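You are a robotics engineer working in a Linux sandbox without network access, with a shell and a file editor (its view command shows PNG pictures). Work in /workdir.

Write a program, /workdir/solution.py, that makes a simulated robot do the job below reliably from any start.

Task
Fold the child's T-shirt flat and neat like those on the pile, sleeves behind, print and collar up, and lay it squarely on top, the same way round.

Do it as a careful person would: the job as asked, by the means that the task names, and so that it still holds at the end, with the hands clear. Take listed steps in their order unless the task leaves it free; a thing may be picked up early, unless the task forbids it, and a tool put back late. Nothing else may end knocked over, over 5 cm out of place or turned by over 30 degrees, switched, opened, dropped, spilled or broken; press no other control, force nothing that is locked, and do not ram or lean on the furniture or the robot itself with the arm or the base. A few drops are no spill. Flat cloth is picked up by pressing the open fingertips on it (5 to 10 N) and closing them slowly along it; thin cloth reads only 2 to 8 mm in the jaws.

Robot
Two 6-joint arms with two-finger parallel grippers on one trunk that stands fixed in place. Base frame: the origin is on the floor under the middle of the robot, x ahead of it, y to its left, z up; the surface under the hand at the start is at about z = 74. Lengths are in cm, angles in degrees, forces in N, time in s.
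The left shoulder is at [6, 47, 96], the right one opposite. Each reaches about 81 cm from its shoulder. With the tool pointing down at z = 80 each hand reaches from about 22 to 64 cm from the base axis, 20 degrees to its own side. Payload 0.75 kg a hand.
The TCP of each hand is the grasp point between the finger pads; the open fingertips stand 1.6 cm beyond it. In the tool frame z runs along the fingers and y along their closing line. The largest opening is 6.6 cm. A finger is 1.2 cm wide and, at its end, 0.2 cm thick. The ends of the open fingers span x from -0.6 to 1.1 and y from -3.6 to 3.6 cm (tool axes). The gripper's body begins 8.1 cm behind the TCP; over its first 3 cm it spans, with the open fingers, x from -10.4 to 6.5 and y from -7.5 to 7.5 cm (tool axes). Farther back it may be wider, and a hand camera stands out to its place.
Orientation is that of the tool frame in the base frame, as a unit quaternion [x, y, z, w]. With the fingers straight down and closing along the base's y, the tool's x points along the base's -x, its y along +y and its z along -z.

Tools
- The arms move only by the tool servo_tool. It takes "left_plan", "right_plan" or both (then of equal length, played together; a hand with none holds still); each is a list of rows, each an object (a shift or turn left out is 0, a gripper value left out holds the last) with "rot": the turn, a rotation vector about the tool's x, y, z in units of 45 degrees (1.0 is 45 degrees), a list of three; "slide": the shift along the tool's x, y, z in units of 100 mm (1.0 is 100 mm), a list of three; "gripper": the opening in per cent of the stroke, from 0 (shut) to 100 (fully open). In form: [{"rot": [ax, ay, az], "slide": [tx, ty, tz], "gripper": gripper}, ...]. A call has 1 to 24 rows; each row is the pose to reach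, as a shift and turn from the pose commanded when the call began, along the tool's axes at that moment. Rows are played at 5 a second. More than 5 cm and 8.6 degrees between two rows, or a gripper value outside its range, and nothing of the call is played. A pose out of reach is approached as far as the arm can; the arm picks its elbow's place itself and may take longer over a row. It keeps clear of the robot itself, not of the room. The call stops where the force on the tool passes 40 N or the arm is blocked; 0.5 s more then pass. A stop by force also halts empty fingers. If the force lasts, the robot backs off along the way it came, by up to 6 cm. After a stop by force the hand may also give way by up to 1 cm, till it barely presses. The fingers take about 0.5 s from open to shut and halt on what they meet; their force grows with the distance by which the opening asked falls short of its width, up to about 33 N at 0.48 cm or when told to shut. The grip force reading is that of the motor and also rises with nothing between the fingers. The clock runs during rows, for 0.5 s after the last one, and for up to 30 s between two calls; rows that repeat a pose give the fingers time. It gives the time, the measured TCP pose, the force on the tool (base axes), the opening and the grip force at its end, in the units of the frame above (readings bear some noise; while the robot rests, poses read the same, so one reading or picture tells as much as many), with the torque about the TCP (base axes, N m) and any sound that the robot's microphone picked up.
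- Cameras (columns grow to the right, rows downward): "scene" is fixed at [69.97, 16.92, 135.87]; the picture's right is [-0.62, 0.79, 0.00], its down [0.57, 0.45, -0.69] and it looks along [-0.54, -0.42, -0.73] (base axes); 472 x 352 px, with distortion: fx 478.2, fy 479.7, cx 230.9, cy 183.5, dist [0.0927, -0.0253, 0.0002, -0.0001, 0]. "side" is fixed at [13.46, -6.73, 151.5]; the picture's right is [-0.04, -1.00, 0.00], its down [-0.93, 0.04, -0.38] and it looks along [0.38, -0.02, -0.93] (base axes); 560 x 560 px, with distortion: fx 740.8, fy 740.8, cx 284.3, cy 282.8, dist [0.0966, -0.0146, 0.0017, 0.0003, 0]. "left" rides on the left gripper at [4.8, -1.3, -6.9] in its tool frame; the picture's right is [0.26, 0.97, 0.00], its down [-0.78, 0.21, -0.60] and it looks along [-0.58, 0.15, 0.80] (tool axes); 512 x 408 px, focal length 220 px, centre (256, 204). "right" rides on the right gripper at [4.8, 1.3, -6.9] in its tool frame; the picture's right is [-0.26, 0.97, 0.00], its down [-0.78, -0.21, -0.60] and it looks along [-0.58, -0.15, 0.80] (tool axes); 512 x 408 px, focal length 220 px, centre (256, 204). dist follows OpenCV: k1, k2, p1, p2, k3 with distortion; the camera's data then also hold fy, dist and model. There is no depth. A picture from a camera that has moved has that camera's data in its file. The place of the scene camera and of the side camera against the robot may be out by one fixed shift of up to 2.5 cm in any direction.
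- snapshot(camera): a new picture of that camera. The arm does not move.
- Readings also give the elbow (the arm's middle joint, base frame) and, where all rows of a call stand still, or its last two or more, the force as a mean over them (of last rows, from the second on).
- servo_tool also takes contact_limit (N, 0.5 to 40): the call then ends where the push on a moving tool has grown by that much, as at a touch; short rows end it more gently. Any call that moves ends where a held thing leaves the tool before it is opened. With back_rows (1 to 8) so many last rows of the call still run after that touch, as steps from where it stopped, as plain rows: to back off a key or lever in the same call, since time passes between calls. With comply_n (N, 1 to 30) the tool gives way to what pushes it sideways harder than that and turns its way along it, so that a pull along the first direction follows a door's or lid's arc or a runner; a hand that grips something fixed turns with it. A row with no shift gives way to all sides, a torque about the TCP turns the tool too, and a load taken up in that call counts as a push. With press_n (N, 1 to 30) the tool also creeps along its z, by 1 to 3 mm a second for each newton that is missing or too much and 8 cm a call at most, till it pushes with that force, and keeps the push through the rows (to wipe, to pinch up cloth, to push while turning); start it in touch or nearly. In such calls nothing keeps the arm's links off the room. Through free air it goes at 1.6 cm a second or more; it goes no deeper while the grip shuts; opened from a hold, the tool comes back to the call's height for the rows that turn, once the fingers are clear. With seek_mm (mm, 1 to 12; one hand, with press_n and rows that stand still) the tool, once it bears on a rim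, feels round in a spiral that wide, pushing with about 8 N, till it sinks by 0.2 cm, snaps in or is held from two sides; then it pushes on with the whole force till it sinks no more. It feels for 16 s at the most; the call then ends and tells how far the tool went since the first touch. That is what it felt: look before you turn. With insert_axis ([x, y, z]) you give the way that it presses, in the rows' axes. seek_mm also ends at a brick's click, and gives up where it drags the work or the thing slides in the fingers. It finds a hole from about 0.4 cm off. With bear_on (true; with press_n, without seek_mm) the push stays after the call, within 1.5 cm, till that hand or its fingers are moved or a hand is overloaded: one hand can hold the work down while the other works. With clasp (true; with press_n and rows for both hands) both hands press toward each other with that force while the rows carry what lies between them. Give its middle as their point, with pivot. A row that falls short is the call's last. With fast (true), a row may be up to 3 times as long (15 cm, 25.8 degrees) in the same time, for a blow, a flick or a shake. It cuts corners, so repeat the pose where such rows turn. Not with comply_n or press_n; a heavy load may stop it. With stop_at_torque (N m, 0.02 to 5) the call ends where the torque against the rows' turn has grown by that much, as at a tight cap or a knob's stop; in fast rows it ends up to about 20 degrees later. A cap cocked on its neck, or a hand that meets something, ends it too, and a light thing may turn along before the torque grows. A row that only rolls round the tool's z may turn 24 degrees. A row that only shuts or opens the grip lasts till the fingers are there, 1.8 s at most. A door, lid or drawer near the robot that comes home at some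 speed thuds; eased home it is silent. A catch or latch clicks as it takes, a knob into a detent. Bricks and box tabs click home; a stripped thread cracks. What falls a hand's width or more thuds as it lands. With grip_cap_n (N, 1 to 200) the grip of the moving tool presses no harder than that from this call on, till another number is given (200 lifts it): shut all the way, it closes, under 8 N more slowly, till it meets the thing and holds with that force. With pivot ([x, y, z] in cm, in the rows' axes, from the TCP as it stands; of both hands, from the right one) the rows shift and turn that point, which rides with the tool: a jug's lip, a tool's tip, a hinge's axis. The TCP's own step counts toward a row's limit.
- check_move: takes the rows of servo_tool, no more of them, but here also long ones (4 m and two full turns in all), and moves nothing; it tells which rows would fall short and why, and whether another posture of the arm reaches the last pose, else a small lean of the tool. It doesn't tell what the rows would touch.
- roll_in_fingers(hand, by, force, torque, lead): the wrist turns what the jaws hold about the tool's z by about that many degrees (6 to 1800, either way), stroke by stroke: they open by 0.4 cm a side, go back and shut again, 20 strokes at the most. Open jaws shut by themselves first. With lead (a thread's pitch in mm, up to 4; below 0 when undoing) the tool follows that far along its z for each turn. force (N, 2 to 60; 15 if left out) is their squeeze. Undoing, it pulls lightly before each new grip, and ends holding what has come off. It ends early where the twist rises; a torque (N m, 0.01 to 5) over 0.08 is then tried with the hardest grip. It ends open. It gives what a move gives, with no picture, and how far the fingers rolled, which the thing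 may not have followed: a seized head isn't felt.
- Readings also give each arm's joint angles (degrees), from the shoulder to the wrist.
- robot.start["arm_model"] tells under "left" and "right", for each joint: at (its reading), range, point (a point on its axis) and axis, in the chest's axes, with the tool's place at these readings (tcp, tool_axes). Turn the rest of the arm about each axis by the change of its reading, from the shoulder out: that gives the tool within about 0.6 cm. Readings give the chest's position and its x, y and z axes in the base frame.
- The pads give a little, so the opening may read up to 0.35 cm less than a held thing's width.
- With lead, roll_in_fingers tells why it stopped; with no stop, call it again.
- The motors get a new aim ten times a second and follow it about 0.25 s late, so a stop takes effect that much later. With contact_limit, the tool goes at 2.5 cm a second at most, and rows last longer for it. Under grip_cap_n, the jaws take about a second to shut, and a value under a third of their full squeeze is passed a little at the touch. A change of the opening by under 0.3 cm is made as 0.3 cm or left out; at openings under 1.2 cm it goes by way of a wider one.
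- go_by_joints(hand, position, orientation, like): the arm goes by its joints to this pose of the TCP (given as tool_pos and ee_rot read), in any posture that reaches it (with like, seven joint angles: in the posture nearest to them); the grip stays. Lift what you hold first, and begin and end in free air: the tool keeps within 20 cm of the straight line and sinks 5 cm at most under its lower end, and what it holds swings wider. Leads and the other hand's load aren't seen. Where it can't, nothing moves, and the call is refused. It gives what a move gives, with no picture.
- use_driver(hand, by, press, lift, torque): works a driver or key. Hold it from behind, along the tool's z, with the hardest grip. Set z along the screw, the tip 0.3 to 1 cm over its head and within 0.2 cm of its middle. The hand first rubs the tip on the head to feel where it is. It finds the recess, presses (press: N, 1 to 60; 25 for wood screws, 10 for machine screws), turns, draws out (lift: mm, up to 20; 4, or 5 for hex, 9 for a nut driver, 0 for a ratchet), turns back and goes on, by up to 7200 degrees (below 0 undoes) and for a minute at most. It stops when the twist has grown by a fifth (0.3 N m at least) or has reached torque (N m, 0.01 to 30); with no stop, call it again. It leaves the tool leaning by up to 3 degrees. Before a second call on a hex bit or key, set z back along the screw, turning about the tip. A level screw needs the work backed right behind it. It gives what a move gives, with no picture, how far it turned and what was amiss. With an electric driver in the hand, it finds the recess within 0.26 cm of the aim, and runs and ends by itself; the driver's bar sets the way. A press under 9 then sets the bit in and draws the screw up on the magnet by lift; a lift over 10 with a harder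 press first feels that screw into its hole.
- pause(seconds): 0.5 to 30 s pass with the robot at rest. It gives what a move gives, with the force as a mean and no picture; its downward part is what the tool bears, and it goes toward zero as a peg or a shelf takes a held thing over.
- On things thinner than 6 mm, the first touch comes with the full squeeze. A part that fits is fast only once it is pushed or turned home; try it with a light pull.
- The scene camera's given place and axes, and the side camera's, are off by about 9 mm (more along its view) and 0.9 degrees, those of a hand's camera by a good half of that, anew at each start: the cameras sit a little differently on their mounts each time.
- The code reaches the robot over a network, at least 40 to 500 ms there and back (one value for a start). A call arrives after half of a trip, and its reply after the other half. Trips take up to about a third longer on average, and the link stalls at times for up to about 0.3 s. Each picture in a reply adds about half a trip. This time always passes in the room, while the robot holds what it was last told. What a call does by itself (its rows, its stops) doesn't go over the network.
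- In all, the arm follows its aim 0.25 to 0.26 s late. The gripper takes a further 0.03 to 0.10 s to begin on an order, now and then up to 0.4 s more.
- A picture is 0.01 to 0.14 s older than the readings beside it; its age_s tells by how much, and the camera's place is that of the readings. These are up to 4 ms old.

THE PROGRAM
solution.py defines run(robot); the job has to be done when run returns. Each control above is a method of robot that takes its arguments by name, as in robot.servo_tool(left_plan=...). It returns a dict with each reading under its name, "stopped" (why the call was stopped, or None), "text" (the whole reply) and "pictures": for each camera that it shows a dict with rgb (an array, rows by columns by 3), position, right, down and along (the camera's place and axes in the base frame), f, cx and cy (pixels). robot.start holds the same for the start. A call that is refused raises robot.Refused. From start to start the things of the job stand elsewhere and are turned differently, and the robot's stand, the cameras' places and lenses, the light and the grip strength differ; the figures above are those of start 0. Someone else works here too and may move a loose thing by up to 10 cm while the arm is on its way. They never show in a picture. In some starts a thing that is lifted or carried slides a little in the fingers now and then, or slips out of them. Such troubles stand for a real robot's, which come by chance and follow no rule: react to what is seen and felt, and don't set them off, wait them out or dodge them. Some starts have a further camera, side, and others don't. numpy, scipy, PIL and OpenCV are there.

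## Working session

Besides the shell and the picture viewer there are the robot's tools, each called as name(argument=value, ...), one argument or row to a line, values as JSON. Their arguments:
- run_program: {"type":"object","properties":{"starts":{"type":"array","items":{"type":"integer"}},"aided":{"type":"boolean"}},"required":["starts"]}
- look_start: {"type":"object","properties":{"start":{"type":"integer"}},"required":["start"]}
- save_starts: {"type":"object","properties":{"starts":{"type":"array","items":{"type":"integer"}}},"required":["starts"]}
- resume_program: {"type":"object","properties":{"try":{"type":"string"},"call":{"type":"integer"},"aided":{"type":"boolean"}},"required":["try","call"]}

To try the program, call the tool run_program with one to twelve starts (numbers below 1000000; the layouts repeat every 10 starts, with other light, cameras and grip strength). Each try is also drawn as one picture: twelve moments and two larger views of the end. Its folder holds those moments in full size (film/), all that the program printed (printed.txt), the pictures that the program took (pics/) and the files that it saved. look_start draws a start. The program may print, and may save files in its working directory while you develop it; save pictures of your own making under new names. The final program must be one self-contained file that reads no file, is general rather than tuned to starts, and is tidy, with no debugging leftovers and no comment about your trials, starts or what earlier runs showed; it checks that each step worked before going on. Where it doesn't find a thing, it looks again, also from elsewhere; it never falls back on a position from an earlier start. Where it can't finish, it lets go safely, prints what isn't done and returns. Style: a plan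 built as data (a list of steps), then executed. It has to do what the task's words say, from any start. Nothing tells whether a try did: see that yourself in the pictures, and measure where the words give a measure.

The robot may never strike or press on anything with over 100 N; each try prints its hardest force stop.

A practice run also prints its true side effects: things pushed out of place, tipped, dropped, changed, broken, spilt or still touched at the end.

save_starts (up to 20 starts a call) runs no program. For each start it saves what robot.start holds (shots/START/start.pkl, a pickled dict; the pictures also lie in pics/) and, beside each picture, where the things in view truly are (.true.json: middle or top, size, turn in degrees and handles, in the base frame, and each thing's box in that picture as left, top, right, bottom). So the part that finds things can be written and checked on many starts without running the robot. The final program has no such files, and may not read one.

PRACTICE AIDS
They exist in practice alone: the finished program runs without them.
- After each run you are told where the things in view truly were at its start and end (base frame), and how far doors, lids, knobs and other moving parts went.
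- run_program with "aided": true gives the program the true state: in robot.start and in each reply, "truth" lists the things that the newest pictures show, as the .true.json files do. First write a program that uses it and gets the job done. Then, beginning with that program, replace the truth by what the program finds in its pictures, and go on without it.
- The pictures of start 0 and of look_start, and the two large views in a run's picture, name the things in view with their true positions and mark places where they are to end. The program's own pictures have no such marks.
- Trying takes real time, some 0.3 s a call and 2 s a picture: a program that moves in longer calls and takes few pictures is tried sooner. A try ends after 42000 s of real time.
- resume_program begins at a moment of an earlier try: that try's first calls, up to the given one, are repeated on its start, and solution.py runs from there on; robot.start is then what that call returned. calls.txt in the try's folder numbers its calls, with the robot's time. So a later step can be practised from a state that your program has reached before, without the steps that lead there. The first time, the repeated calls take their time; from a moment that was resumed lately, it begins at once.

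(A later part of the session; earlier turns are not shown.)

```bash
cd /workdir; ls; ls dev; cat dev/core.py
```

```text
dev
pics
runs
shots
solution.py
start0
v
buck.py
buck2.py
cal1.py
cal2.py
cal3.py
cam.py
core.py
e1.py
e2.py
e3.py
e4.py
e5.py
e6.py
e7.py
e8.py
fake.py
hooks.py
ids.py
kin.py
lib0.py
lib1.py
look.py
m.py
mk.sh
p1.py
p2.py
p3.py
pl.py
pv.py
stiff.py
t1.py
t2.py
import cv2
import numpy as np
from scipy import ndimage
from scipy.optimize import least_squares
from scipy.spatial.transform import Rotation

HANDS = ("left", "right")
TABLE = 74.0                     # height of the table top
TIP = np.array([0, 0, 1.6])      # fingertips in the tool frame
STROKE = 6.6                     # largest opening of a gripper
REACH = 57.5                     # longest distance of a wrist from its shoulder that is used
JOINTS = [0, 1, 3, 4, 5, 6]      # the six real joints among the seven readings

# Half the outline of the garment: along it from the hem, and sideways from its middle line.
PATTERN = np.array([[0, 0], [0, 16.65], [26.4, 16.65], [24.8, 20.25], [33.9, 25.8], [34.6, 25.2],
                    [40.3, 15.5], [43.8, 6.8], [45.1, 5.2], [44.1, 3.6], [43.6, 1.7], [43.5, 0]])
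MIDDLE = 22.5                    # distance of the garment's middle from its hem
FOLDED = (22.4, 18.2)            # length and width of a folded shirt
PRINT = (14.2, 5.0)              # distance of the round print's middle from the collar's tips, and its radius
PILE_TOP = TABLE + 4.2           # height of the pile's top
PILE_RIM = TABLE + 2.5           # height of the outline that the pile shows from above


class GiveUp(Exception):
    """The job cannot be finished."""


# ---------------------------------------------------------------- geometry

def vec(*values):
    return np.array(values, float)


def unit(heading):
    """Level unit vector with this heading (degrees)."""
    return vec(np.cos(np.radians(heading)), np.sin(np.radians(heading)), 0)


def heading_of(v):
    return np.degrees(np.arctan2(v[1], v[0]))


def wrap(angle):
    return (angle + 180) % 360 - 180


def turn(rotvec):
    """Matrix of a rotation vector in degrees."""
    return cv2.Rodrigues(np.radians(np.asarray(rotvec, float)))[0]


def rotvec_of(matrix):
    return Rotation.from_matrix(matrix).as_rotvec(degrees=True)


def tilted(angle, toward):
    """Rotation that swings downward fingers by an angle toward a heading."""
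    return turn(angle * unit(toward - 90))


def upright(yaw):
    """Fingers down, closing across this heading."""
    return turn([0, 0, yaw]) @ np.diag([-1.0, 1.0, -1.0])


class Frame:
    """Place of a flat thing on the table: its middle and the heading of its collar."""

    def __init__(self, x, y, heading):
        self.centre, self.heading = vec(x, y, 0), heading

    def at(self, along, across, z=TABLE):
        return self.centre + along * unit(self.heading) + across * unit(self.heading + 90) + [0, 0, z]

    def local(self, points):
        axes = np.array([unit(self.heading), unit(self.heading + 90)])[:, :2]
        return (np.asarray(points)[..., :2] - self.centre[:2]) @ axes.T

    def __repr__(self):
        return f"({self.centre[0]:.1f}, {self.centre[1]:.1f}) heading {self.heading:.1f}"


def outside(points, polygon):
    """Signed distance of points from a polygon, positive outside."""
    step = np.roll(polygon, -1, 0) - polygon
    rel = points[:, None] - polygon
    share = np.clip((rel * step).sum(2) / ((step * step).sum(1) + 1e-9), 0, 1)
    distance = np.sqrt(((rel - share[..., None] * step) ** 2).sum(2).min(1))
    spans = (rel[..., 1] < 0) != (rel[..., 1] < step[:, 1])
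    ahead = rel[..., 0] < rel[..., 1] * step[:, 0] / np.where(step[:, 1] == 0, 1e-9, step[:, 1])
    return np.where((spans & ahead).sum(1) % 2, -distance, distance)


def shirt_shape(points, *folds):
    """Signed distance from the spread shirt; a folded side, left first, is given by its half widths at hem and shoulder."""
    halves = [PATTERN, PATTERN]
    for side, (hem, shoulder) in enumerate(np.reshape(folds, (-1, 2))):
        top = np.interp(shoulder, PATTERN[7:4:-1, 1], PATTERN[7:4:-1, 0])
        halves[side] = np.vstack([[0, 0], [0, hem], [top, max(shoulder, 7.0)], PATTERN[7:]])
    return outside(points + [MIDDLE, 0], np.vstack([halves[0], halves[1][-2:0:-1] * [1, -1]]))


def packet_shape(points, length=FOLDED[0], width=FOLDED[1]):
    """Signed distance from a folded shirt."""
    top = np.vstack([[42.7, width / 2], PATTERN[7:]]) + [length / 2 - PATTERN[:, 0].max(), 0]
    half = np.vstack([[-length / 2, 0], [-length / 2, width / 2], top])
    return outside(points, np.vstack([half, half[-2:0:-1] * [1, -1]]))


def printed_shape(points, length=FOLDED[0], width=FOLDED[1]):
    """Signed distance from the teal part of a folded shirt that lies print up."""
    from_print = np.linalg.norm(points - [length / 2 - PRINT[0], 0], axis=1)
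    return np.maximum(packet_shape(points, length, width), PRINT[1] - from_print)


def soften(errors):
    """Residuals under a Cauchy loss, so that stray points carry little weight."""
    return np.sign(errors) * np.sqrt(np.log1p(errors ** 2))


# ---------------------------------------------------------------- arms

class Arm:
    """Kinematics of one arm, with the errors of its joint readings and of its camera's mount."""

    def __init__(self, start, hand):
        model, chest = start["arm_model"][hand], vec(*start["chest position"])
        self.axes = np.array(model["axis"], float)[JOINTS]
        self.points = np.array(model["point"], float)[JOINTS] + chest
        self.zero = np.array(model["at"], float)[JOINTS]
        self.range = np.array(model["range"], float)[JOINTS]
        self.tool = np.array(model["tool_axes"], float).T
        self.tip = vec(*model["tcp"]) + chest + self.tool @ TIP
        self.shoulder = self.points[1]
        self.hand_length = np.linalg.norm(self.tip - self.points[4])
        self.errors = np.zeros(12)       # six joint offsets, then the camera's turn and shift

    def forward(self, angles):
        """Fingertip, tool axes and Jacobian at these joint angles."""
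        rot, shift, axes, points = np.eye(3), np.zeros(3), [], []
        for axis, point, angle in zip(self.axes, self.points, angles - self.zero):
            axes.append(rot @ axis)
            points.append(rot @ point + shift)
            joint = turn(axis * angle)
            shift, rot = shift + rot @ (point - joint @ point), rot @ joint
        tip = rot @ self.tip + shift
        jacobian = np.vstack([np.radians(np.cross(axes, tip - np.array(points))).T, np.array(axes).T])
        return tip, rot @ self.tool, jacobian

    def inverse(self, tip, rot, angles):
        """Joint angles near the given ones that reach a pose."""
        for _ in range(30):
            now, now_rot, jacobian = self.forward(angles)
            miss = np.r_[tip - now, rotvec_of(rot @ now_rot.T)]
            if np.abs(miss).max() < 0.02:
                break
            step = np.linalg.solve(jacobian.T @ jacobian + 1e-4 * np.eye(6), jacobian.T @ miss)
            angles = angles + step * min(1, 20 / np.abs(step).max())
        return angles

    def stretch(self, tip, rot):
        """Distance of the wrist from the shoulder."""
        return np.linalg.norm(tip - self.hand_length * rot[:, 2] - self.shoulder)

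    def within_reach(self, tip, rot, toward=None):
        """The orientation, leant as far as it takes to reach the tip: away from the shoulder, or toward a heading."""
        toward = heading_of(tip - self.shoulder) if toward is None else toward
        for angle in np.arange(0, 55, 0.5):
            leant = tilted(angle, toward) @ rot
            if self.stretch(tip, leant) <= REACH:
                break
        return leant


# ---------------------------------------------------------------- pictures

def cloth_and_table(rgb):
    """Masks of the teal cloth and of the bare table."""
    red, green, blue = cv2.GaussianBlur(rgb.astype(np.float32), (0, 0), 0.8).transpose(2, 0, 1)
    cloth = ((green - red) / (green + red + 20) > 0.12) & (green > 35)
    cloth = ndimage.binary_opening(cloth, np.ones((3, 3)))
    return cloth, (red > 90) & (red > 1.1 * blue) & (red > green)


def cloth_edges(rgb, cloth):
    """Sub-pixel points at which cloth borders on something brighter and warmer than a gripper."""
    image = cv2.GaussianBlur(rgb.astype(np.float32), (0, 0), 0.8)
    found = [np.zeros((0, 2))]
    for contour in cv2.findContours(cloth.astype(np.uint8), cv2.RETR_LIST, cv2.CHAIN_APPROX_NONE)[0]:
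        if cv2.contourArea(contour) < 400:
            continue
        line = ndimage.gaussian_filter1d(contour[:, 0].astype(float), 2, axis=0, mode="wrap")
        normal = (np.roll(line, -1, 0) - np.roll(line, 1, 0))[:, ::-1] * [-1, 1]
        normal /= np.linalg.norm(normal, axis=1, keepdims=True) + 1e-9
        line, normal = line[::5], normal[::5]
        probes = (line[:, None] + np.arange(-4, 4.1, 0.5)[:, None] * normal[:, None]).astype(np.float32)
        colours = cv2.remap(image, probes[..., 0], probes[..., 1], cv2.INTER_LINEAR)
        inner, outer = colours[:, 0], colours[:, -1]
        good = ((probes > 1) & (probes < vec(*rgb.shape[1::-1]) - 2)).all((1, 2))
        good &= (outer[:, 0] > 0.8 * inner[:, 1]) & (outer[:, 0] > outer[:, 2]) & (inner[:, 1] > 1.2 * inner[:, 0])
        warmth = colours[..., 0] - colours[..., 1]
        share = np.clip((warmth - warmth[:, :1]) / (warmth[:, -1:] - warmth[:, :1] + 1e-6), 0, 1)
        found.append((line + (4.25 - 0.5 * share.sum(1))[:, None] * normal)[good])
    return np.vstack(found)


class View:
    """A picture from a hand camera, with the arm's posture as it was taken."""

    def __init__(self, picture, hand, arm, angles):
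        self.hand, self.arm, self.angles, self.rgb = hand, arm, angles, picture["rgb"]
        self.focal, self.middle = picture["f"], vec(picture["cx"], picture["cy"])
        self.tip, rot, _ = arm.forward(angles)
        self.mount = rot.T @ (vec(*picture["position"]) - self.tip)
        self.mount_axes = rot.T @ np.array([picture["right"], picture["down"], picture["along"]], float).T
        self.cloth, self.table = cloth_and_table(self.rgb)
        self.edges = cloth_edges(self.rgb, self.cloth)

    def camera(self, errors=None):
        errors = self.arm.errors if errors is None else errors
        tip, rot, _ = self.arm.forward(self.angles + errors[:6])
        return tip + rot @ (self.mount + errors[9:]), rot @ turn(errors[6:9]) @ self.mount_axes

    def on_plane(self, pixels, z, errors=None):
        """Where pixels lie on a level plane, and how far that is from the camera."""
        place, axes = self.camera(errors)
        rays = np.c_[(pixels - self.middle) / self.focal, np.ones(len(pixels))] @ axes.T
        offsets = rays * ((z - place[2]) / np.minimum(rays[:, 2], -1e-3))[:, None]
        return place[:2] + offsets[:, :2], np.linalg.norm(offsets, axis=1)

    def sample(self, image, points):
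        """Values of an image of this view at points in the room; zero where it does not show them."""
        place, axes = self.camera()
        seen = (points - place) @ axes
        pixels = (seen[..., :2] / np.maximum(seen[..., 2:], 1e-3) * self.focal + self.middle).astype(np.float32)
        pixels = np.clip(pixels, -9, 9999)
        return cv2.remap(image.astype(np.float32), pixels[..., 0], pixels[..., 1], cv2.INTER_LINEAR)


def grid(frame, along, across, z, step):
    """Points of a level grid in a frame, as an array of rows along it and columns across it."""
    a, b = np.meshgrid(np.arange(*along, step), np.arange(*across, step), indexing="ij")
    return frame.at(a[..., None], b[..., None], z)


def cloth_map(views, points):
    """From +1 where the views agree on cloth to -1 where they agree on table; 0 where none sees either."""
    cloth = sum(view.sample(view.cloth, points) for view in views)
    table = sum(view.sample(view.table, points) for view in views)
    return (cloth - table) / np.maximum(cloth + table, 1)


def search_shape(views, shape, headings, z, ignore=None):
    """The frame in which a shape best covers the cloth in the views, anywhere on the table, and how well (up to 1)."""
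    points = grid(Frame(0, 0, 0), (-20, 130), (-120, 120), z, 1.0)
    seen = cloth_map(views, points).astype(np.float32)
    if ignore is not None:
        seen[ignore(points.reshape(-1, 3)).reshape(seen.shape)] = 0
    patch = grid(Frame(0, 0, 0), (-34, 35), (-34, 35), z, 1.0)
    best = (None, -np.inf)
    for heading in headings:
        distance = shape(Frame(0, 0, heading).local(patch).reshape(-1, 2)).reshape(patch.shape[:2])
        pattern = np.where(distance < 0, 1, np.where(distance < 5, -1, 0)).astype(np.float32)
        scores = cv2.matchTemplate(seen, pattern / np.abs(pattern).sum(), cv2.TM_CCORR)
        _, score, _, (column, row) = cv2.minMaxLoc(scores)
        if score > best[1]:
            best = (Frame(*points[row + 34, column + 34, :2], heading), score)
    return best


def calibrate(views, arms, frame):
    """Fit the arms' errors and the flat shirt's place to its edges; gives the place and the share that fits."""
    spread = np.r_[np.tile([2.5] * 6 + [0.5] * 3 + [0.35] * 3, 2), 50, 50, 90, 0.01]
    first = np.r_[np.zeros(24), frame.centre[:2], frame.heading, 1]

    def misses(x, view, pixels):
        errors = x[:12] if view.hand == HANDS[0] else x[12:24]
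        points, reach = view.on_plane(pixels, TABLE + 0.25, errors)
        return shirt_shape(Frame(*x[24:27]).local(points) / x[27]) / np.maximum(reach / 30, 0.6), reach

    def residuals(x, chosen, scale):
        parts = [0.4 * soften(misses(x, view, pixels)[0] / scale) for view, pixels in chosen]
        for view, _ in chosen:       # the fingertips are close to where they are read
            errors = x[:6] if view.hand == HANDS[0] else x[12:18]
            parts.append((view.arm.forward(view.angles + errors)[0] - view.tip) / 1.2)
        return np.concatenate(parts + [(x - first) / spread])

    x = np.r_[arms[HANDS[0]].errors, arms[HANDS[1]].errors, first[24:]]
    for scale, gate in ((2.0, 8.0), (0.6, 4.0), (0.15, 2.0)):
        chosen = []
        for view in views:
            miss, reach = misses(x, view, view.edges)
            pixels = view.edges[(np.abs(miss) < gate) & (reach < 60)]
            chosen.append((view, pixels[::1 + len(pixels) // 80]))
        x = least_squares(residuals, x, x_scale=np.minimum(spread, 2), args=(chosen, scale), max_nfev=15).x
    arms[HANDS[0]].errors, arms[HANDS[1]].errors = x[:12], x[12:24]
    shares = []
    for view in views:
        miss, reach = misses(x, view, view.edges)
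        near = np.abs(miss[(np.abs(miss) < 5) & (reach < 60)])
        if len(near) >= 25:
            shares.append(np.mean(near < 0.4))
    return Frame(*x[24:27]), shares


def fit_shape(views, shape, frame, sizes, z, ignore=None):
    """Fit a shape, a function of some sizes, to the cloth's edges; gives its frame, the sizes and the misses."""
    points = []
    for view in views:
        found, reach = view.on_plane(view.edges, z)
        points.append(found[reach < 60])
    points = np.vstack(points)
    if ignore is not None:
        points = points[~ignore(points)]
    first = np.r_[frame.centre[:2], frame.heading, sizes]
    spread = np.r_[30, 30, 60, np.full(len(sizes), 2.0)]

    def misses(x, chosen):
        return shape(Frame(*x[:3]).local(chosen), *x[3:])

    def residuals(x, chosen, scale):
        return np.r_[soften(misses(x, chosen) / scale), (x - first) / spread]

    x = first
    for scale, gate in ((2.0, 6.0), (0.7, 3.0), (0.3, 2.0)):
        chosen = points[np.abs(misses(x, points)) < gate]
        x = least_squares(residuals, x, args=(chosen, scale), max_nfev=20).x
    miss = misses(x, points)
    return Frame(*x[:3]), x[3:], miss[miss < 8]


# ---------------------------------------------------------------- motion

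class Rig:
    """Both arms, moved by true fingertip poses. A row is (tip, orientation, opening in cm)."""

    def __init__(self, robot):
        self.robot, self.reply = robot, robot.start
        self.arms = {hand: Arm(robot.start, hand) for hand in HANDS}
        self.order = {}      # the pose last commanded, in the robot's own uncorrected terms
        self.goal = {}       # the row last asked for
        self.trim = {hand: np.zeros(3) for hand in HANDS}
        for hand in HANDS:
            self.adopt(hand, self.width(hand))

    def angles(self, hand):
        return np.array(self.reply[hand + "_joint angles"], float)[JOINTS]

    def width(self, hand):
        return self.reply[hand + "_grip_width"]

    def pose(self, hand):
        arm = self.arms[hand]
        return arm.forward(self.angles(hand) + arm.errors[:6])[:2]

    def reading(self, hand):
        rot = Rotation.from_quat(self.reply[hand + "_ee_rot"]).as_matrix()
        return vec(*self.reply[hand + "_tool_pos"]) + rot @ TIP, rot

    def adopt(self, hand, opening):
        """Take the pose at which the hand stands as the commanded one."""
        self.order[hand], self.goal[hand] = self.reading(hand), (*self.pose(hand), opening)
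        self.trim[hand] = np.zeros(3)

    def recover_order(self, hand):
        """Pressing shifts the command along the fingers; tell how far from the force and the arm's springiness."""
        tip, rot = self.order[hand]
        now = self.reading(hand)[0]
        give = np.sum((now - self.arms[hand].shoulder)[:2] ** 2) / 18000
        height = now[2] - self.reply[hand + "_force"][2] * give
        self.order[hand] = (tip + rot[:, 2] * (height - tip[2]) / rot[2, 2], rot)

    def play(self, paths, **options):
        """Play rows for one or both hands together; False if the robot stopped them."""
        orders = {}
        for hand, path in paths.items():
            arm, orders[hand] = self.arms[hand], []
            angles = self.angles(hand)
            for tip, rot, opening in path:
                angles = arm.inverse(tip + self.trim[hand], rot, angles)
                if (angles < arm.range[:, 0]).any() or (angles > arm.range[:, 1]).any():
                    raise GiveUp(f"the {hand} arm cannot reach {np.round(tip)}")
                orders[hand].append((*arm.forward(angles - arm.errors[:6])[:2], opening))
        orders = self.subdivided(orders)
        for first in range(0, len(next(iter(orders.values()))), 24):
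            plans = {}
            for hand, rows in orders.items():
                rows, (origin, axes) = rows[first:first + 24], self.order[hand]
                plans[hand + "_plan"] = [
                    {"slide": (axes.T @ (tip - origin - (rot - axes) @ TIP) / 10).tolist(),
                     "rot": (rotvec_of(axes.T @ rot) / 45).tolist(),
                     "gripper": float(np.clip(100 * opening / STROKE, 0, 100))} for tip, rot, opening in rows]
                self.order[hand] = rows[-1][:2]
            self.reply = self.robot.servo_tool(**plans, **options)
            if self.reply["stopped"]:
                for hand, path in paths.items():
                    self.adopt(hand, path[-1][2])
                return False
        for hand, path in paths.items():
            self.goal[hand] = path[-1]
            if "press_n" in options:
                self.recover_order(hand)
        return True

    def subdivided(self, orders):
        """The same rows with more put in wherever a step is too long for the robot."""
        last = {hand: (*self.order[hand], self.goal[hand][2]) for hand in orders}
        result = {hand: [] for hand in orders}
        for rows in zip(*orders.values()):
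            count = max(steps_between(last[hand], row, 4.8, 8.3) for hand, row in zip(orders, rows))
            for hand, row in zip(orders, rows):
                result[hand] += between(last[hand], row, count)
                last[hand] = row
        return result

    def move(self, goals, pace=4.4):
        """Move in straight lines; a hand is leant on the way where it would not reach."""
        count = max(steps_between(self.goal[hand], row, pace) for hand, row in goals.items())
        self.trim.update({hand: np.zeros(3) for hand in goals})
        return self.play({hand: self.reachable(hand, between(self.goal[hand], row, count))
                          for hand, row in goals.items()})

    def reachable(self, hand, rows):
        return [(tip, self.arms[hand].within_reach(tip, rot), opening) for tip, rot, opening in rows]

    def steer(self, hands, shift=(0, 0, 0)):
        """Make up for what the soft joints fall short of the last row, while moving on by a small shift."""
        paths = {}
        for hand in hands:
            tip, rot, opening = self.goal[hand]
            self.trim[hand] = np.clip(self.trim[hand] + tip - self.pose(hand)[0], -2, 2)
            paths[hand] = [(tip + np.multiply(shift, share), rot, opening) for share in (0.6, 1)]
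        return self.play(paths)

    def view(self, hand):
        picture = self.robot.snapshot(camera=hand)["pictures"][hand]
        return View(picture, hand, self.arms[hand], self.angles(hand))

    def viewpoint(self, hand, target, yaw, height, lean=0):
        """A row from which the part of the picture that the fingers leave free is centred on a target."""
        arm = self.arms[hand]
        for angle in np.arange(lean, 60, 1.0):
            rot = tilted(angle, heading_of(target - arm.shoulder)) @ upright(yaw)
            sight = rot @ vec(-0.19, 0, 0.98)
            tip = target + sight * height / sight[2] - rot @ vec(4.8, 0, -8.5)
            if arm.stretch(tip, rot) < REACH - 2:
                break
        return np.maximum(tip, [27, -np.inf, -np.inf]), rot, STROKE


def lean_and_yaw(rot):
    """An orientation as the rotation vector that leans the fingers (x, y) and their yaw."""
    fingers = rot[:, 2]
    lean = np.degrees(np.arccos(np.clip(-fingers[2], -1, 1))) * unit(heading_of(fingers) - 90)
    return vec(*lean[:2], heading_of(-(turn(-lean) @ rot)[:, 0]))


def steps_between(a, b, pace, swing=7.5):
    """Rows needed from one row to another."""
    angle = np.linalg.norm(lean_and_yaw(b[1]) - lean_and_yaw(a[1]))
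    return max(1, int(np.ceil(np.linalg.norm(b[0] - a[0]) / pace)), int(np.ceil(angle / swing)))


def between(a, b, count):
    """Evenly spaced rows after one row up to another."""
    first, last = (np.r_[tip, lean_and_yaw(rot), opening] for tip, rot, opening in (a, b))
    return [(x[:3], turn([x[3], x[4], 0]) @ upright(x[5]), x[6]) for x in np.linspace(first, last, count + 1)[1:]]
```

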